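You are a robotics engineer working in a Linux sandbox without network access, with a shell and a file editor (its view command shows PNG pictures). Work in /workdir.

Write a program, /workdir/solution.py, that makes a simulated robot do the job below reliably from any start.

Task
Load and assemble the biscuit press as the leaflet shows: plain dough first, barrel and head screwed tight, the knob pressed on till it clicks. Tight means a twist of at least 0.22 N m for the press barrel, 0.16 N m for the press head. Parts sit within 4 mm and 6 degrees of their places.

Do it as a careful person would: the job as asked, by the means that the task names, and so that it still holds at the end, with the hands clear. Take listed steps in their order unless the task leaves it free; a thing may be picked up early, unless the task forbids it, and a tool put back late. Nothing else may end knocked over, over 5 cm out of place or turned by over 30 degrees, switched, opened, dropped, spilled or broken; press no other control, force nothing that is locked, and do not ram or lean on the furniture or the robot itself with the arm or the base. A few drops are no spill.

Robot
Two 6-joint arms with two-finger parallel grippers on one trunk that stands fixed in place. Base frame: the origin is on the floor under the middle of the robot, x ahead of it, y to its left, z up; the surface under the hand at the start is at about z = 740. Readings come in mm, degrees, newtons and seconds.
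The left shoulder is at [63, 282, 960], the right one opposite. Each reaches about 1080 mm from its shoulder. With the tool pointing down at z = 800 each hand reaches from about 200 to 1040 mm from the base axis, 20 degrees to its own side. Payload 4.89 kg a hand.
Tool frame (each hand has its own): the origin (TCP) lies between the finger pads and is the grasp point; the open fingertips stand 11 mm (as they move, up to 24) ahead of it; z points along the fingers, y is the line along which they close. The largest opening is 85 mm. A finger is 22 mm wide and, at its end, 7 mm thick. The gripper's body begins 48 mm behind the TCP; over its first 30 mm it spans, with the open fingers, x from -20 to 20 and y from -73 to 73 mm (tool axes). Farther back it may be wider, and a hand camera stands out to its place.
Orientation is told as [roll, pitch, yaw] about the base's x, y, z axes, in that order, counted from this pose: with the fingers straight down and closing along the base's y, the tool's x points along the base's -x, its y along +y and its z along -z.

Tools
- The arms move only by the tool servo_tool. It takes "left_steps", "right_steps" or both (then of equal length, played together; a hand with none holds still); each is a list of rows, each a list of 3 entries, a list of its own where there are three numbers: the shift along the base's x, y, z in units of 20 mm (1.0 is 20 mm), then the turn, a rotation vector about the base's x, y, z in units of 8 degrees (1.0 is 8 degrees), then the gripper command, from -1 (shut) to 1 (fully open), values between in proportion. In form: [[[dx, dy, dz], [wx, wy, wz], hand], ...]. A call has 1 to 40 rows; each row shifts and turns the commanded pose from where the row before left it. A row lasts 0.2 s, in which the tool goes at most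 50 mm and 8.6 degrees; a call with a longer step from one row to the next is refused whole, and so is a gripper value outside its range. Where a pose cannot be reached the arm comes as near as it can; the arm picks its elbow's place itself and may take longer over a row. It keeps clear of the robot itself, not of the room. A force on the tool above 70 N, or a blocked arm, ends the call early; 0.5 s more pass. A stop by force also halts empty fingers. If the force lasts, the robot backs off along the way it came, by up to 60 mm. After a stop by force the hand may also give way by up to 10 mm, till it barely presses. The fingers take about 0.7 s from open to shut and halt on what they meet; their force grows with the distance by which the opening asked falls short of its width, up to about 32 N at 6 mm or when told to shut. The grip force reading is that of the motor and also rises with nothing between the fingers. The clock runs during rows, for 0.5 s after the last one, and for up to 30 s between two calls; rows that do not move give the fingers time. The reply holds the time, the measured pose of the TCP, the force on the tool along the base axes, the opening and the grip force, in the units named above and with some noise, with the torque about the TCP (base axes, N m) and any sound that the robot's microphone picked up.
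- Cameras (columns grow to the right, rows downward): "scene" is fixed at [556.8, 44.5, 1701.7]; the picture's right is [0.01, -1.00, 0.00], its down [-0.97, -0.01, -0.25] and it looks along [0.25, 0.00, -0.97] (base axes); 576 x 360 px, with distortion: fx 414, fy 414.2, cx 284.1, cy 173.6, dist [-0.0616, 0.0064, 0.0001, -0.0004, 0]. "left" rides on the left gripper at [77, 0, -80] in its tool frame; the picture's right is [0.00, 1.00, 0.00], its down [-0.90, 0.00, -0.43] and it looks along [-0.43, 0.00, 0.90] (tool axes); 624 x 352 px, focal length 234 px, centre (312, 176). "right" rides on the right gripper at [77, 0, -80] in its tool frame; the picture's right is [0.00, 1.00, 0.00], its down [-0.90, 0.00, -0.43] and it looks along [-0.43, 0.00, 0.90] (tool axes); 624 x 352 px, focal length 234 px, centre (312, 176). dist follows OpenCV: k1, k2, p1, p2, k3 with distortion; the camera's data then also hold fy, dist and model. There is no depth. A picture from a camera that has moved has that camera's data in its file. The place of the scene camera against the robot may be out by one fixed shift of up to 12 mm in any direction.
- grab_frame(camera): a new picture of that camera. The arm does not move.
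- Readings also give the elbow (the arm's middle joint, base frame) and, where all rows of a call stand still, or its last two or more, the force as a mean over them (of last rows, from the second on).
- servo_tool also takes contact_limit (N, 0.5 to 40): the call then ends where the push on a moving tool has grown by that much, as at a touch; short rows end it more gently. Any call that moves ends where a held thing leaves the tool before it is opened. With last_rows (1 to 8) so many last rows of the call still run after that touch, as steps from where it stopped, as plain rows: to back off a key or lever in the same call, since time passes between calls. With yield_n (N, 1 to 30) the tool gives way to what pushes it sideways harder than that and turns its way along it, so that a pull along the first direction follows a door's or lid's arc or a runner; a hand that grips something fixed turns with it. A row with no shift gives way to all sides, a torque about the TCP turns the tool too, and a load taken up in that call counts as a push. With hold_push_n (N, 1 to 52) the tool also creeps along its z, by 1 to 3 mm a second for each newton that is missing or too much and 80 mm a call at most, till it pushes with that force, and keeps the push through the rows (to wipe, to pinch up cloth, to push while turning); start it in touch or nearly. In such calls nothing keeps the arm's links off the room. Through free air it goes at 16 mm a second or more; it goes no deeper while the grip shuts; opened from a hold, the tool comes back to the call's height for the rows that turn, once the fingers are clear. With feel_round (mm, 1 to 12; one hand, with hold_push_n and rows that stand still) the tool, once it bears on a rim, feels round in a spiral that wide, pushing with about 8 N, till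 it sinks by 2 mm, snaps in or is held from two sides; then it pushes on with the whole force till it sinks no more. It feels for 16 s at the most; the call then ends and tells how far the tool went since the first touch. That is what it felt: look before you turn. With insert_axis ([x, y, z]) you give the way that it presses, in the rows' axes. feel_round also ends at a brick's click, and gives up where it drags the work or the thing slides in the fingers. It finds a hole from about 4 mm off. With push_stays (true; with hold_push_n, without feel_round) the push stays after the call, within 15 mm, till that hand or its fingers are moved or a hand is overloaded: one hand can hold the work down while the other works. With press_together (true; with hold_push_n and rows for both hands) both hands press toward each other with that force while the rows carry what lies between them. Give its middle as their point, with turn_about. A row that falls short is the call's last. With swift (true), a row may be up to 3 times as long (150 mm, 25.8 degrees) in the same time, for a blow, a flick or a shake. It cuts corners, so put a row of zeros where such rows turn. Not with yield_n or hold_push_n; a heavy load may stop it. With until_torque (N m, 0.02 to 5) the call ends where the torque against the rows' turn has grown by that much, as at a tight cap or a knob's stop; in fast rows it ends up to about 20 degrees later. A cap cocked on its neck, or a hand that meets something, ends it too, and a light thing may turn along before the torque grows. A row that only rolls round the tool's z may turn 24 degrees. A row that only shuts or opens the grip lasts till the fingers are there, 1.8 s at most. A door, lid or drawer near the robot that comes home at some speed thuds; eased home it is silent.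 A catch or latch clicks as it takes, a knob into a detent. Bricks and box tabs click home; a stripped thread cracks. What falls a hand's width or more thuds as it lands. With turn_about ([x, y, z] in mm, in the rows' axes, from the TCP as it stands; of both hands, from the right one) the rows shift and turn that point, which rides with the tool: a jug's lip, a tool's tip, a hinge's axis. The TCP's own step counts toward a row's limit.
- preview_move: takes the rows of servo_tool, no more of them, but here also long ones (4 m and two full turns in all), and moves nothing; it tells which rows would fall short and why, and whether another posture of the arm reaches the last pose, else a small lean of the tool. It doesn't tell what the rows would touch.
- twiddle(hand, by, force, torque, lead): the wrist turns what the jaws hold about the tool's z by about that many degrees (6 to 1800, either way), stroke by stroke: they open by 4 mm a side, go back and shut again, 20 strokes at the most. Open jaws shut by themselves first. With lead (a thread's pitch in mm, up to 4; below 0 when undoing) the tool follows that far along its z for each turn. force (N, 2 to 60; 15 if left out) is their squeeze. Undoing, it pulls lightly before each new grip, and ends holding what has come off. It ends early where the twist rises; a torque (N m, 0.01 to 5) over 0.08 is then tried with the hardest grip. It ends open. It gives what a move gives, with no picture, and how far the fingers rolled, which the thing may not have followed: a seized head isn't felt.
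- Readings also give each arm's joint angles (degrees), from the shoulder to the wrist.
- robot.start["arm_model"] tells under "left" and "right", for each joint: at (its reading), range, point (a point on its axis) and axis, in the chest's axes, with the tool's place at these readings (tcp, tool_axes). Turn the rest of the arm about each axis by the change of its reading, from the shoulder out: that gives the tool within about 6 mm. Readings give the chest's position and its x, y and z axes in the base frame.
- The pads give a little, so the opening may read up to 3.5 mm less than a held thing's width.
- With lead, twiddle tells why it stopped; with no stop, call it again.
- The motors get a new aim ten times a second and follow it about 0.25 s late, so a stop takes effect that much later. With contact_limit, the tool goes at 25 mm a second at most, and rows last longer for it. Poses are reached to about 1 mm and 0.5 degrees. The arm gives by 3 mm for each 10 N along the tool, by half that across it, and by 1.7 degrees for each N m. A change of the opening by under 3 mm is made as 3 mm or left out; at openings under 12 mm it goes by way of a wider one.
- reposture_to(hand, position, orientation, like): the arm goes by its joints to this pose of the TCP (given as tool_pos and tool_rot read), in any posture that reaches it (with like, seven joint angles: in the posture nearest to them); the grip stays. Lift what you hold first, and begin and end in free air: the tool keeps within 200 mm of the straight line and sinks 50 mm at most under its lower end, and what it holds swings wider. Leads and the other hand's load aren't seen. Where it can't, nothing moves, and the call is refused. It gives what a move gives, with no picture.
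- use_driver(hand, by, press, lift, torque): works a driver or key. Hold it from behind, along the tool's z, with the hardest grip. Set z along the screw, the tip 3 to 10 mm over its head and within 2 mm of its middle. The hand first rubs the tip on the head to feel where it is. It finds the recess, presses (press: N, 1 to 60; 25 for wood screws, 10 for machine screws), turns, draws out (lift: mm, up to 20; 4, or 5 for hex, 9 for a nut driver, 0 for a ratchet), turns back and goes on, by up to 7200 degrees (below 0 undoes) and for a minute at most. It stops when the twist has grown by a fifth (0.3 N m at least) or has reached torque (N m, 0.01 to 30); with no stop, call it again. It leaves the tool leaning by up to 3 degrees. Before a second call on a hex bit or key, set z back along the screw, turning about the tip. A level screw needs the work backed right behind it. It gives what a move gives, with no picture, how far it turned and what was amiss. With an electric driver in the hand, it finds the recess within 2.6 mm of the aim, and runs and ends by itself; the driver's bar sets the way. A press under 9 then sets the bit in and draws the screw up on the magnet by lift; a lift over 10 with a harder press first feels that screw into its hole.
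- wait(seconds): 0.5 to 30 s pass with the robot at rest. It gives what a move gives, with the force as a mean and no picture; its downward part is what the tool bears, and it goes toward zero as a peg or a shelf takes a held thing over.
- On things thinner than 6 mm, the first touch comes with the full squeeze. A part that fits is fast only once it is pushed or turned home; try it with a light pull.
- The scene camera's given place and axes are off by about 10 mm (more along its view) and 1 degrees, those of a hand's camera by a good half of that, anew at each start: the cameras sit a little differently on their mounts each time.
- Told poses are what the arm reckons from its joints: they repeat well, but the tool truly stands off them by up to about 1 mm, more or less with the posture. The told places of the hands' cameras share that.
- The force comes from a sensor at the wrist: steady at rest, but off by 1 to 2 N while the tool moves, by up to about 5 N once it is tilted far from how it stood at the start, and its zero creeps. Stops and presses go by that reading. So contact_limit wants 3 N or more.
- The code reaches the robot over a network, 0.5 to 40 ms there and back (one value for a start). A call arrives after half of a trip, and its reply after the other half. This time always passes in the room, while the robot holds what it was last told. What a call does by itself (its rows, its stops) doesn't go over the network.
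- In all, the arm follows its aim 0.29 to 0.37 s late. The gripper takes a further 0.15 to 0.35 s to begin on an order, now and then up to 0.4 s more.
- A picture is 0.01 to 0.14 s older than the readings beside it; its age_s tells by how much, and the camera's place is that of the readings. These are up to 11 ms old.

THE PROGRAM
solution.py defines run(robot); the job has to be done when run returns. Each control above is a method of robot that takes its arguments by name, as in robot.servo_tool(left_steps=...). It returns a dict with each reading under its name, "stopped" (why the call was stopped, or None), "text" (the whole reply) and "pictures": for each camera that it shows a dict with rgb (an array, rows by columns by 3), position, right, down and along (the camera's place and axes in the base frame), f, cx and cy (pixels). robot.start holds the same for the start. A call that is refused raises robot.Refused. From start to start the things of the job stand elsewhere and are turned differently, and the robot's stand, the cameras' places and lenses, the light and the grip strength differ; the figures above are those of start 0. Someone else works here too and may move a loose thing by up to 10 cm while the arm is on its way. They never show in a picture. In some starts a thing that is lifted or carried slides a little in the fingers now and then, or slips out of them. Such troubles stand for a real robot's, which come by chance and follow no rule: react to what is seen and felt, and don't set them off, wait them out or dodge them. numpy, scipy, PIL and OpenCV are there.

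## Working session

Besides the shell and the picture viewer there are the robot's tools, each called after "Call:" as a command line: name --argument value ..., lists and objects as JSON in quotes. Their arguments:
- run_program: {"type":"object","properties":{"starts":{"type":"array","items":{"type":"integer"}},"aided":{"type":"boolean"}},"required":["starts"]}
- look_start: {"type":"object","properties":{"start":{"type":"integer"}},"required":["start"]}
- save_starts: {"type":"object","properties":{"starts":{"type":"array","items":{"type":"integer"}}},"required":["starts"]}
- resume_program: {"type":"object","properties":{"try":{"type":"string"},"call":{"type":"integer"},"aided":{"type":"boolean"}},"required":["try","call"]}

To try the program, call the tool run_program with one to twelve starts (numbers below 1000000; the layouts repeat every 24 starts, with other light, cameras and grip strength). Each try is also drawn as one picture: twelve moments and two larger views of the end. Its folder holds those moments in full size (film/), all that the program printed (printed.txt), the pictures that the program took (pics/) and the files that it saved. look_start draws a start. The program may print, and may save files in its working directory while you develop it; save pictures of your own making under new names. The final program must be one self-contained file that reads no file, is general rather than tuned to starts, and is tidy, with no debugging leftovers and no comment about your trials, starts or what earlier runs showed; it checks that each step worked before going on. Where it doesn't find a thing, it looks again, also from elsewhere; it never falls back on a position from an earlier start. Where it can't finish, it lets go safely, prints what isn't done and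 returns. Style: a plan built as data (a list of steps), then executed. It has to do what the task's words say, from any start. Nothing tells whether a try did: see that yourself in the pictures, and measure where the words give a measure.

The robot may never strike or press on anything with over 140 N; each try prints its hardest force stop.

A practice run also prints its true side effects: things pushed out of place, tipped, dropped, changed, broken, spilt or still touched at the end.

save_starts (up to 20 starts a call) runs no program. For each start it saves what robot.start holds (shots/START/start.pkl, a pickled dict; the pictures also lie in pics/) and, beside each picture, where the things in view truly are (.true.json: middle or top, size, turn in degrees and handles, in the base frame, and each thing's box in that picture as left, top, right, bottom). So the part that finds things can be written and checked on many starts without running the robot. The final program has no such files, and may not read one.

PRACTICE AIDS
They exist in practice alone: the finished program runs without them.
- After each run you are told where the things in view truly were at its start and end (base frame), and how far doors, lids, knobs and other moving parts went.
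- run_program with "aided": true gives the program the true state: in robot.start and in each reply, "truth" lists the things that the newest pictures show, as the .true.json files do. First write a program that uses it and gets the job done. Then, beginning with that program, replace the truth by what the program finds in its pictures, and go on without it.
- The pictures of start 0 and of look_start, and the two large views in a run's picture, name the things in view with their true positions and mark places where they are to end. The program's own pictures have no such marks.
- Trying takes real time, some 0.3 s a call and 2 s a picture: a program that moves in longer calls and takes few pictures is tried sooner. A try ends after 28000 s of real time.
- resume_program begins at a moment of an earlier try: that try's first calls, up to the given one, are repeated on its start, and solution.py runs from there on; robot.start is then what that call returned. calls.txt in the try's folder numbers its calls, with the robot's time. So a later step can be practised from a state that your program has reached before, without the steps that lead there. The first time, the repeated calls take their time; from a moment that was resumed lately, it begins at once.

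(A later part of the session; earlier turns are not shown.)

Call:
run_program --starts '[97,98,99,101,102,103,104,106,107,108]' --aided true

```text
start 97: the program ran to its end; ended at 78 s after 47 calls; force stops 0; side effects: none; picture: runs/022_start97/film.png
truly, at the start (base frame, mm): biscuit press foot middle [890.0, -54.0, 765.0], turned 135.0 degrees; star disc middle [898.0, 172.0, 793.0], turned -91.0 degrees; plain dough log middle [963.0, 157.0, 769.0], turned 99.0 degrees; cocoa dough log middle [764.0, -30.0, 769.0], turned -63.0 degrees; press piston middle [781.0, -251.0, 765.0], turned -105.0 degrees; press rod middle [897.0, 102.0, 813.0], turned -91.0 degrees; press barrel middle [817.0, 53.0, 802.0], turned -91.0 degrees; press head middle [930.0, -314.0, 765.0], turned -80.0 degrees; press knob middle [844.0, -277.0, 764.0], turned -75.0 degrees
truly, at the end (base frame, mm): biscuit press foot middle [890.0, -54.0, 765.0], turned 135.0 degrees; star disc middle [898.0, 172.0, 793.0], turned -91.0 degrees; plain dough log middle [963.0, 157.0, 769.0], turned 99.0 degrees; cocoa dough log middle [764.0, -30.0, 769.0], turned -63.0 degrees; press piston middle [781.0, -251.0, 765.0], turned -105.0 degrees; press rod middle [897.0, 102.0, 813.0], turned -91.0 degrees; press barrel middle [817.0, 53.0, 802.0], turned -91.0 degrees; press head middle [930.0, -314.0, 765.0], turned -80.0 degrees; press knob middle [844.0, -277.0, 764.0], turned -75.0 degrees; beech holder middle [898.0, 142.0, 772.0], turned -91.0 degrees; green prep board middle [855.0, -17.0, 746.0], turned -91.0 degrees; biscuit press leaflet middle [1193.0, 24.0, 873.0], turned -95.0 degrees
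truly, parts that move: door turns from 0 (shut) to 100 (open) degrees: 0 at the start, 0 to 0 on the way, 0 at the end
empty 25.4

start 98: the program ran to its end; ended at 81 s after 47 calls; force stops 0; side effects: none; picture: runs/022_start98/film.png
truly, at the start (base frame, mm): biscuit press foot middle [779.0, -33.0, 765.0], turned -21.0 degrees; star disc middle [854.0, 237.0, 793.0], turned -93.0 degrees; plain dough log middle [669.0, -38.0, 769.0], turned 25.0 degrees; cocoa dough log middle [673.0, -204.0, 769.0], turned -22.0 degrees; press piston middle [772.0, -137.0, 765.0], turned -19.0 degrees; press rod middle [851.0, 167.0, 813.0], turned -93.0 degrees; press barrel middle [768.0, 121.0, 802.0], turned -93.0 degrees; press head middle [907.0, 3.0, 765.0], turned -141.0 degrees; press knob middle [811.0, -246.0, 764.0], turned 17.0 degrees; door lever middle [489.0, 672.0, 1021.0], turned to -0.0 degrees (shut 0.0, open 40.0); beech holder middle [853.0, 207.0, 772.0], turned -93.0 degrees
truly, at the end (base frame, mm): biscuit press foot middle [779.0, -33.0, 765.0], turned -21.0 degrees; star disc middle [854.0, 237.0, 793.0], turned -93.0 degrees; plain dough log middle [669.0, -38.0, 769.0], turned 25.0 degrees; cocoa dough log middle [673.0, -204.0, 769.0], turned -22.0 degrees; press piston middle [772.0, -137.0, 765.0], turned -19.0 degrees; press rod middle [851.0, 167.0, 813.0], turned -93.0 degrees; press barrel middle [768.0, 121.0, 802.0], turned -93.0 degrees; press head middle [907.0, 3.0, 765.0], turned -141.0 degrees; press knob middle [811.0, -246.0, 764.0], turned 17.0 degrees; beech holder middle [853.0, 207.0, 772.0], turned -93.0 degrees; green prep board middle [805.0, 49.0, 746.0], turned -93.0 degrees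; biscuit press leaflet middle [1143.0, 116.0, 873.0], turned -91.0 degrees
truly, parts that move: door lever turns from 0 (shut) to 40 (open) degrees: -0 at the start, -0 to -0 on the way, -0 at the end
empty 25.9

start 99: the program ran to its end; ended at 82 s after 47 calls; force stops 0; side effects: none; picture: runs/022_start99/film.png
truly, at the start (base frame, mm): biscuit press foot middle [844.0, -47.0, 765.0], turned -91.0 degrees; star disc middle [887.0, 182.0, 793.0], turned -91.0 degrees; plain dough log middle [965.0, -69.0, 769.0], turned -92.0 degrees; cocoa dough log middle [726.0, 6.0, 769.0], turned -122.0 degrees; press piston middle [753.0, -92.0, 765.0], turned 93.0 degrees; press rod middle [886.0, 112.0, 813.0], turned -91.0 degrees; press barrel middle [805.0, 63.0, 802.0], turned -91.0 degrees; press head middle [974.0, 7.0, 765.0], turned -55.0 degrees; press knob middle [910.0, -285.0, 764.0], turned -25.0 degrees; beech holder middle [887.0, 152.0, 772.0], turned -91.0 degrees; green prep board middle [844.0, -7.0, 746.0], turned -91.0 degrees
truly, at the end (base frame, mm): biscuit press foot middle [844.0, -47.0, 765.0], turned -91.0 degrees; star disc middle [887.0, 182.0, 793.0], turned -91.0 degrees; cocoa dough log middle [726.0, 6.0, 769.0], turned -122.0 degrees; press piston middle [753.0, -92.0, 765.0], turned 93.0 degrees; press rod middle [886.0, 112.0, 813.0], turned -91.0 degrees; press barrel middle [805.0, 63.0, 802.0], turned -91.0 degrees; press head middle [974.0, 7.0, 765.0], turned -55.0 degrees; press knob middle [910.0, -285.0, 764.0], turned -25.0 degrees; beech holder middle [887.0, 152.0, 772.0], turned -91.0 degrees; green prep board middle [844.0, -7.0, 746.0], turned -91.0 degrees
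truly, parts that move: door turns from 0 (shut) to 100 (open) degrees: 0 at the start, 0 to 0 on the way, 0 at the end
empty 30.7

start 101: the program ran to its end; ended at 81 s after 51 calls; force stops 0; side effects: none; picture: runs/022_start101/film.png
truly, at the start (base frame, mm): biscuit press foot middle [804.0, -121.0, 765.0], turned 120.0 degrees; star disc middle [865.0, 157.0, 793.0], turned -92.0 degrees; plain dough log middle [741.0, 183.0, 769.0], turned 105.0 degrees; cocoa dough log middle [927.0, -281.0, 769.0], turned 159.0 degrees; press piston middle [926.0, -174.0, 765.0], turned 51.0 degrees; press rod middle [862.0, 87.0, 813.0], turned -92.0 degrees; press barrel middle [774.0, 17.0, 776.0], turned -2.0 degrees; press head middle [695.0, -212.0, 765.0], turned 178.0 degrees; press knob middle [857.0, -264.0, 764.0], turned 146.0 degrees; beech holder middle [864.0, 127.0, 772.0], turned -92.0 degrees; green prep board middle [818.0, -31.0, 746.0], turned -92.0 degrees
truly, at the end (base frame, mm): biscuit press foot middle [804.0, -121.0, 765.0], turned 120.0 degrees; star disc middle [865.0, 157.0, 793.0], turned -92.0 degrees; plain dough log middle [741.0, 183.0, 769.0], turned 105.0 degrees; cocoa dough log middle [927.0, -281.0, 769.0], turned 159.0 degrees; press piston middle [926.0, -174.0, 765.0], turned 51.0 degrees; press rod middle [862.0, 87.0, 813.0], turned -92.0 degrees; press barrel middle [774.0, 17.0, 776.0], turned -2.0 degrees; press head middle [695.0, -212.0, 765.0], turned 178.0 degrees; press knob middle [857.0, -264.0, 764.0], turned 146.0 degrees; beech holder middle [864.0, 127.0, 772.0], turned -92.0 degrees; green prep board middle [818.0, -31.0, 746.0], turned -92.0 degrees
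empty 36.3

start 102: the program ran to its end; ended at 89 s after 51 calls; force stops 0; side effects: none; picture: runs/022_start102/film.png
truly, at the start (base frame, mm): biscuit press foot middle [873.0, 53.0, 765.0], turned -109.0 degrees; star disc middle [845.0, 235.0, 793.0], turned -90.0 degrees; plain dough log middle [849.0, 334.0, 769.0], turned -84.0 degrees; cocoa dough log middle [686.0, -16.0, 769.0], turned -53.0 degrees; press piston middle [722.0, -105.0, 765.0], turned 106.0 degrees; press rod middle [845.0, 165.0, 813.0], turned -90.0 degrees; press barrel middle [777.0, -5.0, 777.0], turned 17.0 degrees; press head middle [673.0, 152.0, 765.0], turned 124.0 degrees; press knob middle [868.0, -241.0, 764.0], turned 149.0 degrees; beech holder middle [845.0, 205.0, 772.0], turned -90.0 degrees; green prep board middle [805.0, 45.0, 746.0], turned -90.0 degrees
truly, at the end (base frame, mm): biscuit press foot middle [873.0, 53.0, 765.0], turned -109.0 degrees; star disc middle [845.0, 235.0, 793.0], turned -90.0 degrees; plain dough log middle [849.0, 334.0, 769.0], turned -84.0 degrees; cocoa dough log middle [686.0, -16.0, 769.0], turned -53.0 degrees; press piston middle [722.0, -105.0, 765.0], turned 106.0 degrees; press rod middle [845.0, 165.0, 813.0], turned -90.0 degrees; press barrel middle [777.0, -5.0, 777.0], turned 17.0 degrees; press head middle [673.0, 152.0, 765.0], turned 124.0 degrees; press knob middle [868.0, -241.0, 764.0], turned 149.0 degrees; beech holder middle [845.0, 205.0, 772.0], turned -90.0 degrees; green prep board middle [805.0, 45.0, 746.0], turned -90.0 degrees; door lever middle [489.0, 672.0, 1021.0], turned to -0.0 degrees (shut 0.0, open 40.0)
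truly, parts that move: door lever turns from 0 (shut) to 40 (open) degrees: -0 at the start, -0 to -0 on the way, -0 at the end
empty 19.5

start 103: the program ran to its end; ended at 83 s after 47 calls; force stops 0; side effects: none; picture: runs/022_start103/film.png
truly, at the start (base frame, mm): biscuit press foot middle [868.0, 98.0, 765.0], turned 103.0 degrees; star disc middle [848.0, 348.0, 793.0], turned -89.0 degrees; plain dough log middle [751.0, 384.0, 769.0], turned 31.0 degrees; cocoa dough log middle [690.0, -31.0, 769.0], turned -4.0 degrees; press piston middle [676.0, 102.0, 765.0], turned -158.0 degrees; press rod middle [849.0, 278.0, 813.0], turned -89.0 degrees; press barrel middle [770.0, 227.0, 802.0], turned -89.0 degrees; press head middle [677.0, 191.0, 765.0], turned 58.0 degrees; press knob middle [850.0, -87.0, 764.0], turned -45.0 degrees; door lever middle [489.0, 772.0, 1021.0], turned to -0.0 degrees (shut 0.0, open 40.0); green prep board middle [811.0, 158.0, 746.0], turned -89.0 degrees; beech holder middle [849.0, 318.0, 772.0], turned -89.0 degrees
truly, at the end (base frame, mm): biscuit press foot middle [868.0, 98.0, 765.0], turned 103.0 degrees; star disc middle [848.0, 348.0, 793.0], turned -89.0 degrees; plain dough log middle [751.0, 384.0, 769.0], turned 31.0 degrees; cocoa dough log middle [690.0, -31.0, 769.0], turned -4.0 degrees; press piston middle [676.0, 102.0, 765.0], turned -158.0 degrees; press rod middle [849.0, 278.0, 813.0], turned -89.0 degrees; press barrel middle [770.0, 227.0, 802.0], turned -89.0 degrees; press head middle [677.0, 191.0, 765.0], turned 58.0 degrees; press knob middle [850.0, -87.0, 764.0], turned -45.0 degrees; beech holder middle [849.0, 318.0, 772.0], turned -89.0 degrees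; green prep board middle [811.0, 158.0, 746.0], turned -89.0 degrees; door lever middle [489.0, 772.0, 1021.0], turned to -0.0 degrees (shut 0.0, open 40.0)
truly, parts that move: door lever turns from 0 (shut) to 40 (open) degrees: -0 at the start, -0 to -0 on the way, -0 at the end
empty 31.1

start 104: the program ran to its end; ended at 91 s after 51 calls; force stops 0; side effects: none; picture: runs/022_start104/film.png
truly, at the start (base frame, mm): biscuit press foot middle [857.0, 36.0, 765.0], turned -93.0 degrees; star disc middle [908.0, 264.0, 793.0], turned -93.0 degrees; plain dough log middle [772.0, 338.0, 769.0], turned 166.0 degrees; cocoa dough log middle [816.0, -140.0, 769.0], turned -23.0 degrees; press piston middle [738.0, -198.0, 765.0], turned 46.0 degrees; press rod middle [905.0, 194.0, 813.0], turned -93.0 degrees; press barrel middle [820.0, 131.0, 776.0], turned 97.0 degrees; press head middle [763.0, 30.0, 765.0], turned -99.0 degrees; press knob middle [913.0, -174.0, 764.0], turned 29.0 degrees; beech holder middle [907.0, 234.0, 772.0], turned -93.0 degrees; door lever middle [539.0, 672.0, 1021.0], turned to -0.0 degrees (shut 0.0, open 40.0); green prep board middle [859.0, 76.0, 746.0], turned -93.0 degrees
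truly, at the end (base frame, mm): biscuit press foot middle [857.0, 36.0, 765.0], turned -93.0 degrees; star disc middle [908.0, 264.0, 793.0], turned -93.0 degrees; plain dough log middle [772.0, 338.0, 769.0], turned 166.0 degrees; cocoa dough log middle [816.0, -140.0, 769.0], turned -23.0 degrees; press piston middle [738.0, -198.0, 765.0], turned 46.0 degrees; press rod middle [905.0, 194.0, 813.0], turned -93.0 degrees; press barrel middle [820.0, 131.0, 776.0], turned 97.0 degrees; press head middle [763.0, 30.0, 765.0], turned -99.0 degrees; press knob middle [913.0, -174.0, 764.0], turned 29.0 degrees; beech holder middle [907.0, 234.0, 772.0], turned -93.0 degrees; door lever middle [539.0, 672.0, 1021.0], turned to -0.0 degrees (shut 0.0, open 40.0); green prep board middle [859.0, 76.0, 746.0], turned -93.0 degrees
truly, parts that move: door lever turns from 0 (shut) to 40 (open) degrees: -0 at the start, -0 to -0 on the way, -0 at the end; door turns from 0 (shut) to 100 (open) degrees: 0 at the start, 0 to 0 on the way, 0 at the end
empty 18.8

start 106: the program ran to its end; ended at 76 s after 47 calls; force stops 0; side effects: none; picture: runs/022_start106/film.png
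truly, at the start (base frame, mm): biscuit press foot middle [861.0, 6.0, 765.0], turned 106.0 degrees; star disc middle [847.0, 224.0, 793.0], turned -90.0 degrees; plain dough log middle [690.0, -93.0, 769.0], turned -15.0 degrees; cocoa dough log middle [710.0, 30.0, 769.0], turned 179.0 degrees; press piston middle [758.0, -150.0, 765.0], turned 167.0 degrees; press rod middle [846.0, 154.0, 813.0], turned -90.0 degrees; press barrel middle [766.0, 104.0, 802.0], turned -90.0 degrees; press head middle [935.0, -196.0, 765.0], turned -87.0 degrees; press knob middle [864.0, -202.0, 764.0], turned 1.0 degrees; beech holder middle [846.0, 194.0, 772.0], turned -90.0 degrees; green prep board middle [805.0, 34.0, 746.0], turned -90.0 degrees
truly, at the end (base frame, mm): biscuit press foot middle [861.0, 6.0, 765.0], turned 106.0 degrees; star disc middle [847.0, 224.0, 793.0], turned -90.0 degrees; plain dough log middle [690.0, -93.0, 769.0], turned -15.0 degrees; cocoa dough log middle [710.0, 30.0, 769.0], turned 179.0 degrees; press piston middle [758.0, -150.0, 765.0], turned 167.0 degrees; press rod middle [846.0, 154.0, 813.0], turned -90.0 degrees; press barrel middle [766.0, 104.0, 802.0], turned -90.0 degrees; press head middle [935.0, -196.0, 765.0], turned -87.0 degrees; press knob middle [864.0, -202.0, 764.0], turned 1.0 degrees; beech holder middle [846.0, 194.0, 772.0], turned -90.0 degrees; green prep board middle [805.0, 34.0, 746.0], turned -90.0 degrees
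empty 26.0

start 107: the program ran to its end; ended at 91 s after 51 calls; force stops 0; side effects: none; picture: runs/022_start107/film.png
truly, at the start (base frame, mm): biscuit press foot middle [805.0, 55.0, 765.0], turned -90.0 degrees; star disc middle [845.0, 285.0, 793.0], turned -90.0 degrees; plain dough log middle [723.0, 278.0, 769.0], turned -93.0 degrees; cocoa dough log middle [709.0, -67.0, 769.0], turned 107.0 degrees; press piston middle [926.0, 9.0, 765.0], turned -31.0 degrees; press rod middle [845.0, 215.0, 813.0], turned -90.0 degrees; press barrel middle [845.0, 145.0, 776.0], turned 82.0 degrees; press head middle [692.0, 38.0, 765.0], turned -46.0 degrees; press knob middle [869.0, -110.0, 764.0], turned 8.0 degrees; beech holder middle [845.0, 255.0, 772.0], turned -90.0 degrees; green prep board middle [805.0, 95.0, 746.0], turned -90.0 degrees
truly, at the end (base frame, mm): biscuit press foot middle [805.0, 55.0, 765.0], turned -90.0 degrees; star disc middle [845.0, 285.0, 793.0], turned -90.0 degrees; plain dough log middle [723.0, 278.0, 769.0], turned -93.0 degrees; cocoa dough log middle [709.0, -67.0, 769.0], turned 107.0 degrees; press rod middle [845.0, 215.0, 813.0], turned -90.0 degrees; press barrel middle [845.0, 145.0, 776.0], turned 82.0 degrees; press head middle [692.0, 38.0, 765.0], turned -46.0 degrees; press knob middle [869.0, -110.0, 764.0], turned 8.0 degrees; beech holder middle [845.0, 255.0, 772.0], turned -90.0 degrees; green prep board middle [805.0, 95.0, 746.0], turned -90.0 degrees
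empty 23.3

start 108: the program ran to its end; ended at 81 s after 47 calls; force stops 0; side effects: none; picture: runs/022_start108/film.png
truly, at the start (base frame, mm): biscuit press foot middle [853.0, 38.0, 765.0], turned -92.0 degrees; star disc middle [901.0, 267.0, 793.0], turned -92.0 degrees; plain dough log middle [970.0, 71.0, 769.0], turned -71.0 degrees; cocoa dough log middle [772.0, -76.0, 769.0], turned -132.0 degrees; press piston middle [729.0, -156.0, 765.0], turned -141.0 degrees; press rod middle [898.0, 197.0, 813.0], turned -92.0 degrees; press barrel middle [817.0, 150.0, 802.0], turned -92.0 degrees; press head middle [727.0, 61.0, 765.0], turned -88.0 degrees; press knob middle [908.0, -244.0, 752.0], turned -98.0 degrees; green prep board middle [854.0, 78.0, 746.0], turned -92.0 degrees; beech holder middle [900.0, 237.0, 772.0], turned -92.0 degrees
truly, at the end (base frame, mm): biscuit press foot middle [853.0, 38.0, 765.0], turned -92.0 degrees; star disc middle [901.0, 267.0, 793.0], turned -92.0 degrees; plain dough log middle [970.0, 71.0, 769.0], turned -71.0 degrees; cocoa dough log middle [772.0, -76.0, 769.0], turned -132.0 degrees; press piston middle [729.0, -156.0, 765.0], turned -141.0 degrees; press rod middle [898.0, 197.0, 813.0], turned -92.0 degrees; press barrel middle [817.0, 150.0, 802.0], turned -92.0 degrees; press head middle [727.0, 61.0, 765.0], turned -88.0 degrees; press knob middle [908.0, -244.0, 752.0], turned -98.0 degrees; beech holder middle [900.0, 237.0, 772.0], turned -92.0 degrees; green prep board middle [854.0, 78.0, 746.0], turned -92.0 degrees; biscuit press leaflet middle [1160.0, 91.0, 873.0], turned -95.0 degrees
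empty 22.2
```

Call:
run_program --starts '[109,110,111,113,114,115,116,117,118,119]' --aided true

```text
start 109: the program ran to its end; ended at 75 s after 47 calls; force stops 0; side effects: none; picture: runs/023_start109/film.png
truly, at the start (base frame, mm): biscuit press foot middle [865.0, 72.0, 765.0], turned -99.0 degrees; star disc middle [879.0, 311.0, 793.0], turned -91.0 degrees; plain dough log middle [701.0, 310.0, 769.0], turned -153.0 degrees; cocoa dough log middle [768.0, -148.0, 769.0], turned -119.0 degrees; press piston middle [705.0, 85.0, 765.0], turned -128.0 degrees; press rod middle [878.0, 241.0, 813.0], turned -91.0 degrees; press barrel middle [797.0, 193.0, 802.0], turned -91.0 degrees; press head middle [930.0, -154.0, 765.0], turned 114.0 degrees; press knob middle [845.0, -80.0, 764.0], turned -178.0 degrees; beech holder middle [879.0, 281.0, 772.0], turned -91.0 degrees
truly, at the end (base frame, mm): biscuit press foot middle [865.0, 72.0, 765.0], turned -99.0 degrees; star disc middle [879.0, 311.0, 793.0], turned -91.0 degrees; plain dough log middle [701.0, 310.0, 769.0], turned -153.0 degrees; cocoa dough log middle [768.0, -148.0, 769.0], turned -119.0 degrees; press piston middle [705.0, 85.0, 765.0], turned -128.0 degrees; press rod middle [878.0, 241.0, 813.0], turned -91.0 degrees; press barrel middle [797.0, 193.0, 802.0], turned -91.0 degrees; press head middle [930.0, -154.0, 765.0], turned 114.0 degrees; press knob middle [845.0, -80.0, 764.0], turned -178.0 degrees; beech holder middle [879.0, 281.0, 772.0], turned -91.0 degrees; green prep board middle [835.0, 122.0, 746.0], turned -91.0 degrees; biscuit press leaflet middle [1132.0, 125.0, 873.0], turned -92.0 degrees
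empty 28.2

start 110: the program ran to its end; ended at 86 s after 47 calls; force stops 0; side effects: none; picture: runs/023_start110/film.png
truly, at the start (base frame, mm): biscuit press foot middle [843.0, 39.0, 765.0], turned 40.0 degrees; star disc middle [840.0, 270.0, 793.0], turned -89.0 degrees; plain dough log middle [686.0, 238.0, 769.0], turned 89.0 degrees; cocoa dough log middle [670.0, -147.0, 769.0], turned 65.0 degrees; press piston middle [896.0, -193.0, 765.0], turned 92.0 degrees; press rod middle [841.0, 201.0, 813.0], turned -89.0 degrees; press barrel middle [762.0, 149.0, 802.0], turned -89.0 degrees; press head middle [670.0, 78.0, 765.0], turned 168.0 degrees; press knob middle [865.0, -121.0, 764.0], turned -118.0 degrees; beech holder middle [841.0, 240.0, 772.0], turned -89.0 degrees; green prep board middle [803.0, 80.0, 746.0], turned -89.0 degrees
truly, at the end (base frame, mm): biscuit press foot middle [843.0, 39.0, 765.0], turned 40.0 degrees; star disc middle [840.0, 270.0, 793.0], turned -89.0 degrees; plain dough log middle [686.0, 238.0, 769.0], turned 89.0 degrees; cocoa dough log middle [670.0, -147.0, 769.0], turned 65.0 degrees; press piston middle [896.0, -193.0, 765.0], turned 92.0 degrees; press rod middle [841.0, 201.0, 813.0], turned -89.0 degrees; press barrel middle [762.0, 149.0, 802.0], turned -89.0 degrees; press head middle [670.0, 78.0, 765.0], turned 168.0 degrees; beech holder middle [841.0, 240.0, 772.0], turned -89.0 degrees; green prep board middle [803.0, 80.0, 746.0], turned -89.0 degrees; biscuit press leaflet middle [1125.0, 88.0, 873.0], turned -99.0 degrees
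empty 23.8

start 111: the program ran to its end; ended at 87 s after 51 calls; force stops 0; side effects: none; picture: runs/023_start111/film.png
truly, at the start (base frame, mm): biscuit press foot middle [860.0, -77.0, 765.0], turned -87.0 degrees; star disc middle [889.0, 155.0, 793.0], turned -87.0 degrees; plain dough log middle [811.0, 242.0, 769.0], turned 59.0 degrees; cocoa dough log middle [941.0, -35.0, 769.0], turned -8.0 degrees; press piston middle [770.0, -207.0, 765.0], turned 9.0 degrees; press rod middle [892.0, 85.0, 813.0], turned -87.0 degrees; press barrel middle [819.0, 16.0, 776.0], turned 28.0 degrees; press head middle [746.0, -110.0, 765.0], turned -172.0 degrees; press knob middle [871.0, -269.0, 764.0], turned 29.0 degrees; door lever middle [539.0, 622.0, 1021.0], turned to -0.0 degrees (shut 0.0, open 40.0); beech holder middle [890.0, 125.0, 772.0], turned -87.0 degrees
truly, at the end (base frame, mm): biscuit press foot middle [860.0, -77.0, 765.0], turned -87.0 degrees; star disc middle [889.0, 155.0, 793.0], turned -87.0 degrees; plain dough log middle [811.0, 242.0, 769.0], turned 59.0 degrees; cocoa dough log middle [941.0, -35.0, 769.0], turned -8.0 degrees; press piston middle [770.0, -207.0, 765.0], turned 9.0 degrees; press rod middle [892.0, 85.0, 813.0], turned -87.0 degrees; press barrel middle [819.0, 16.0, 776.0], turned 28.0 degrees; press head middle [746.0, -110.0, 765.0], turned -172.0 degrees; press knob middle [871.0, -269.0, 764.0], turned 29.0 degrees; beech holder middle [890.0, 125.0, 772.0], turned -87.0 degrees; green prep board middle [858.0, -37.0, 746.0], turned -87.0 degrees; door lever middle [539.0, 622.0, 1021.0], turned to -0.0 degrees (shut 0.0, open 40.0)
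truly, parts that move: door lever turns from 0 (shut) to 40 (open) degrees: -0 at the start, -0 to -0 on the way, -0 at the end
empty 26.8

start 113: the program ran to its end; ended at 89 s after 51 calls; force stops 0; side effects: none; picture: runs/023_start113/film.png
truly, at the start (base frame, mm): biscuit press foot middle [871.0, -3.0, 765.0], turned 1.0 degrees; star disc middle [868.0, 176.0, 793.0], turned -94.0 degrees; plain dough log middle [868.0, 267.0, 769.0], turned 6.0 degrees; cocoa dough log middle [741.0, -276.0, 769.0], turned 51.0 degrees; press piston middle [765.0, -97.0, 765.0], turned 33.0 degrees; press rod middle [863.0, 106.0, 813.0], turned -94.0 degrees; press barrel middle [770.0, 16.0, 776.0], turned 84.0 degrees; press head middle [887.0, -202.0, 765.0], turned 158.0 degrees; press knob middle [856.0, -279.0, 764.0], turned -64.0 degrees; beech holder middle [866.0, 146.0, 772.0], turned -94.0 degrees; green prep board middle [814.0, -11.0, 746.0], turned -94.0 degrees
truly, at the end (base frame, mm): biscuit press foot middle [871.0, -3.0, 765.0], turned 1.0 degrees; star disc middle [868.0, 176.0, 793.0], turned -94.0 degrees; plain dough log middle [868.0, 267.0, 769.0], turned 6.0 degrees; cocoa dough log middle [741.0, -276.0, 769.0], turned 51.0 degrees; press piston middle [765.0, -97.0, 765.0], turned 33.0 degrees; press rod middle [863.0, 106.0, 813.0], turned -94.0 degrees; press barrel middle [770.0, 16.0, 776.0], turned 84.0 degrees; press head middle [887.0, -202.0, 765.0], turned 158.0 degrees; press knob middle [856.0, -279.0, 764.0], turned -64.0 degrees; beech holder middle [866.0, 146.0, 772.0], turned -94.0 degrees; green prep board middle [814.0, -11.0, 746.0], turned -94.0 degrees
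empty 34.6

start 114: the program ran to its end; ended at 78 s after 47 calls; force stops 0; side effects: none; picture: runs/023_start114/film.png
truly, at the start (base frame, mm): biscuit press foot middle [867.0, 66.0, 765.0], turned 171.0 degrees; star disc middle [867.0, 275.0, 793.0], turned -93.0 degrees; plain dough log middle [689.0, 199.0, 769.0], turned 94.0 degrees; cocoa dough log middle [683.0, 54.0, 769.0], turned 54.0 degrees; press piston middle [895.0, -154.0, 765.0], turned -164.0 degrees; press rod middle [863.0, 205.0, 813.0], turned -93.0 degrees; press barrel middle [781.0, 159.0, 802.0], turned -93.0 degrees; press head middle [726.0, -37.0, 765.0], turned 67.0 degrees; press knob middle [835.0, -174.0, 764.0], turned -93.0 degrees; beech holder middle [865.0, 245.0, 772.0], turned -93.0 degrees; green prep board middle [818.0, 88.0, 746.0], turned -93.0 degrees
truly, at the end (base frame, mm): biscuit press foot middle [867.0, 66.0, 765.0], turned 171.0 degrees; star disc middle [867.0, 275.0, 793.0], turned -93.0 degrees; plain dough log middle [689.0, 199.0, 769.0], turned 94.0 degrees; cocoa dough log middle [683.0, 54.0, 769.0], turned 54.0 degrees; press piston middle [895.0, -154.0, 765.0], turned -164.0 degrees; press rod middle [863.0, 205.0, 813.0], turned -93.0 degrees; press barrel middle [781.0, 159.0, 802.0], turned -93.0 degrees; press head middle [726.0, -37.0, 765.0], turned 67.0 degrees; press knob middle [835.0, -174.0, 764.0], turned -93.0 degrees; beech holder middle [865.0, 245.0, 772.0], turned -93.0 degrees; green prep board middle [818.0, 88.0, 746.0], turned -93.0 degrees; biscuit press leaflet middle [1140.0, 80.0, 873.0], turned -94.0 degrees
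empty 24.8

start 115: the program ran to its end; ended at 87 s after 51 calls; force stops 0; side effects: none; picture: runs/023_start115/film.png
truly, at the start (base frame, mm): biscuit press foot middle [904.0, -91.0, 765.0], turned -89.0 degrees; star disc middle [895.0, 185.0, 793.0], turned -90.0 degrees; plain dough log middle [782.0, 191.0, 769.0], turned 99.0 degrees; cocoa dough log middle [968.0, 75.0, 769.0], turned -58.0 degrees; press piston middle [751.0, -317.0, 760.0], turned -109.0 degrees; press rod middle [895.0, 115.0, 813.0], turned -90.0 degrees; press barrel middle [815.0, 65.0, 802.0], turned -90.0 degrees; press head middle [722.0, -90.0, 765.0], turned -1.0 degrees; press knob middle [918.0, -232.0, 764.0], turned 5.0 degrees; beech holder middle [895.0, 155.0, 772.0], turned -90.0 degrees; green prep board middle [855.0, -5.0, 746.0], turned -90.0 degrees; door lever middle [539.0, 622.0, 1021.0], turned to -0.0 degrees (shut 0.0, open 40.0)
truly, at the end (base frame, mm): biscuit press foot middle [904.0, -91.0, 765.0], turned -89.0 degrees; star disc middle [895.0, 185.0, 793.0], turned -90.0 degrees; plain dough log middle [782.0, 191.0, 769.0], turned 99.0 degrees; cocoa dough log middle [968.0, 75.0, 769.0], turned -58.0 degrees; press piston middle [751.0, -317.0, 760.0], turned -109.0 degrees; press rod middle [895.0, 115.0, 813.0], turned -90.0 degrees; press barrel middle [815.0, 65.0, 802.0], turned -90.0 degrees; press head middle [722.0, -90.0, 765.0], turned -1.0 degrees; press knob middle [918.0, -232.0, 764.0], turned 5.0 degrees; beech holder middle [895.0, 155.0, 772.0], turned -90.0 degrees; green prep board middle [855.0, -5.0, 746.0], turned -90.0 degrees
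truly, parts that move: door lever turns from 0 (shut) to 40 (open) degrees: -0 at the start, -0 to -0 on the way, -0 at the end; door turns from 0 (shut) to 100 (open) degrees: 0 at the start, 0 to 0 on the way, 0 at the end
empty 27.5

start 116: the program ran to its end; ended at 93 s after 55 calls; force stops 0; side effects: none; picture: runs/023_start116/film.png
truly, at the start (base frame, mm): biscuit press foot middle [817.0, -41.0, 765.0], turned -4.0 degrees; star disc middle [887.0, 207.0, 793.0], turned -89.0 degrees; plain dough log middle [810.0, 251.0, 769.0], turned -127.0 degrees; cocoa dough log middle [737.0, -300.0, 764.0], turned -55.0 degrees; press piston middle [977.0, -111.0, 765.0], turned -82.0 degrees; press rod middle [888.0, 137.0, 813.0], turned -89.0 degrees; press barrel middle [851.0, 67.0, 776.0], turned 78.0 degrees; press head middle [729.0, 69.0, 765.0], turned -46.0 degrees; press knob middle [862.0, -311.0, 758.0], turned -5.0 degrees; beech holder middle [888.0, 177.0, 772.0], turned -89.0 degrees; green prep board middle [850.0, 17.0, 746.0], turned -89.0 degrees
truly, at the end (base frame, mm): biscuit press foot middle [817.0, -41.0, 765.0], turned -4.0 degrees; star disc middle [887.0, 207.0, 793.0], turned -89.0 degrees; plain dough log middle [810.0, 251.0, 769.0], turned -127.0 degrees; cocoa dough log middle [737.0, -300.0, 764.0], turned -55.0 degrees; press piston middle [977.0, -111.0, 765.0], turned -82.0 degrees; press rod middle [888.0, 137.0, 813.0], turned -89.0 degrees; press barrel middle [851.0, 67.0, 776.0], turned 78.0 degrees; press head middle [729.0, 69.0, 765.0], turned -46.0 degrees; press knob middle [862.0, -311.0, 758.0], turned -5.0 degrees; beech holder middle [888.0, 177.0, 772.0], turned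 -89.0 degrees; green prep board middle [850.0, 17.0, 746.0], turned -89.0 degrees; door lever middle [539.0, 622.0, 1021.0], turned to -0.0 degrees (shut 0.0, open 40.0)
truly, parts that move: door turns from 0 (shut) to 100 (open) degrees: 0 at the start, 0 to 0 on the way, 0 at the end; door lever turns from 0 (shut) to 40 (open) degrees: -0 at the start, -0 to -0 on the way, -0 at the end
empty 31.4

start 117: the program ran to its end; ended at 88 s after 51 calls; force stops 0; side effects: none; picture: runs/023_start117/film.png
truly, at the start (base frame, mm): biscuit press foot middle [878.0, -30.0, 765.0], turned -109.0 degrees; star disc middle [846.0, 186.0, 793.0], turned -90.0 degrees; plain dough log middle [758.0, 264.0, 769.0], turned -24.0 degrees; cocoa dough log middle [683.0, 23.0, 769.0], turned -51.0 degrees; press piston middle [799.0, -198.0, 765.0], turned 51.0 degrees; press rod middle [847.0, 116.0, 813.0], turned -90.0 degrees; press barrel middle [778.0, -55.0, 777.0], turned -4.0 degrees; press head middle [928.0, -212.0, 765.0], turned -52.0 degrees; press knob middle [851.0, -298.0, 764.0], turned 96.0 degrees; beech holder middle [846.0, 156.0, 772.0], turned -90.0 degrees
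truly, at the end (base frame, mm): biscuit press foot middle [878.0, -30.0, 765.0], turned -109.0 degrees; star disc middle [846.0, 186.0, 793.0], turned -90.0 degrees; plain dough log middle [758.0, 264.0, 769.0], turned -24.0 degrees; cocoa dough log middle [683.0, 23.0, 769.0], turned -51.0 degrees; press piston middle [799.0, -198.0, 765.0], turned 51.0 degrees; press rod middle [847.0, 116.0, 813.0], turned -90.0 degrees; press barrel middle [778.0, -55.0, 777.0], turned -4.0 degrees; press head middle [928.0, -212.0, 765.0], turned -52.0 degrees; press knob middle [851.0, -298.0, 764.0], turned 96.0 degrees; beech holder middle [846.0, 156.0, 772.0], turned -90.0 degrees; green prep board middle [807.0, -4.0, 746.0], turned -90.0 degrees; door lever middle [489.0, 622.0, 1021.0], turned to -0.0 degrees (shut 0.0, open 40.0)
truly, parts that move: door lever turns from 0 (shut) to 40 (open) degrees: -0 at the start, -0 to -0 on the way, -0 at the end
empty 23.9

start 118: the program ran to its end; ended at 81 s after 47 calls; force stops 0; side effects: none; picture: runs/023_start118/film.png
truly, at the start (base frame, mm): biscuit press foot middle [814.0, 87.0, 765.0], turned -90.0 degrees; star disc middle [855.0, 317.0, 793.0], turned -90.0 degrees; plain dough log middle [957.0, 292.0, 769.0], turned -93.0 degrees; cocoa dough log middle [940.0, 110.0, 769.0], turned 139.0 degrees; press piston middle [736.0, -67.0, 765.0], turned -150.0 degrees; press rod middle [855.0, 247.0, 813.0], turned -90.0 degrees; press barrel middle [775.0, 197.0, 802.0], turned -90.0 degrees; press head middle [693.0, 16.0, 765.0], turned -116.0 degrees; press knob middle [823.0, -192.0, 752.0], turned 69.0 degrees; beech holder middle [855.0, 287.0, 772.0], turned -90.0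 degrees
truly, at the end (base frame, mm): biscuit press foot middle [814.0, 87.0, 765.0], turned -90.0 degrees; star disc middle [855.0, 317.0, 793.0], turned -90.0 degrees; plain dough log middle [957.0, 292.0, 769.0], turned -93.0 degrees; cocoa dough log middle [940.0, 110.0, 769.0], turned 139.0 degrees; press piston middle [736.0, -67.0, 765.0], turned -150.0 degrees; press rod middle [855.0, 247.0, 813.0], turned -90.0 degrees; press barrel middle [775.0, 197.0, 802.0], turned -90.0 degrees; press head middle [693.0, 16.0, 765.0], turned -116.0 degrees; press knob middle [823.0, -192.0, 752.0], turned 69.0 degrees; beech holder middle [855.0, 287.0, 772.0], turned -90.0 degrees; green prep board middle [814.0, 127.0, 746.0], turned -90.0 degrees
empty 29.3

start 119: the program ran to its end; ended at 83 s after 51 calls; force stops 0; side effects: none; picture: runs/023_start119/film.png
truly, at the start (base frame, mm): biscuit press foot middle [806.0, 62.0, 765.0], turned -14.0 degrees; star disc middle [853.0, 329.0, 793.0], turned -88.0 degrees; plain dough log middle [726.0, 274.0, 769.0], turned -115.0 degrees; cocoa dough log middle [684.0, 167.0, 769.0], turned -105.0 degrees; press piston middle [688.0, -48.0, 765.0], turned 67.0 degrees; press rod middle [855.0, 259.0, 813.0], turned -88.0 degrees; press barrel middle [844.0, 184.0, 776.0], turned 92.0 degrees; press head middle [947.0, -117.0, 765.0], turned -121.0 degrees; press knob middle [815.0, -79.0, 764.0], turned 63.0 degrees
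truly, at the end (base frame, mm): biscuit press foot middle [806.0, 62.0, 765.0], turned -14.0 degrees; star disc middle [853.0, 329.0, 793.0], turned -88.0 degrees; plain dough log middle [726.0, 274.0, 769.0], turned -115.0 degrees; cocoa dough log middle [684.0, 167.0, 769.0], turned -105.0 degrees; press piston middle [688.0, -48.0, 765.0], turned 67.0 degrees; press rod middle [855.0, 259.0, 813.0], turned -88.0 degrees; press barrel middle [844.0, 184.0, 776.0], turned 92.0 degrees; press head middle [947.0, -117.0, 765.0], turned -121.0 degrees; press knob middle [815.0, -79.0, 764.0], turned 63.0 degrees; beech holder middle [854.0, 299.0, 772.0], turned -88.0 degrees; green prep board middle [819.0, 138.0, 746.0], turned -88.0 degrees; biscuit press leaflet middle [1141.0, 112.0, 873.0], turned -93.0 degrees
truly, parts that move: door lever turns from 0 (shut) to 40 (open) degrees: -0 at the start, -0 to -0 on the way, -0 at the end
empty 20.5
```

```bash
cd /workdir; ls runs/*/data.pkl | wc -l
```

```text
24
```

```bash
cd /workdir; cat > dev/data.py <<'E'
import pickle,glob,cv2,numpy as np
def load(s):
    d=pickle.load(open(glob.glob(f'/workdir/runs/02[123]_start{s}/data.pkl')[0],'rb'))
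    for e in d['log']: e['pic']['rgb']=cv2.imdecode(e['pic']['rgb'],1)
    d['truth']=d['log'][-1]['truth']
    return d
def sheet(ims,cols,path='/workdir/v.png'):
    ims=list(ims)
    while len(ims)%cols: ims.append(ims[0]*0)
    cv2.imwrite(path,np.vstack([np.hstack(ims[i:i+cols]) for i in range(0,len(ims),cols)])[:,:,::-1])
E
cd dev; python3 - <<'E'
from data import *
ims=[]
for s in range(96,120):
    d=load(s); im=d['log'][0 if s%2 else 4]['pic']['rgb'].copy(); cv2.putText(im,str(s),(5,20),0,0.6,(255,255,0)); ims.append(cv2.resize(im,(480,271),interpolation=cv2.INTER_AREA))
sheet(ims,4)
E
```

```text
(no output)
```

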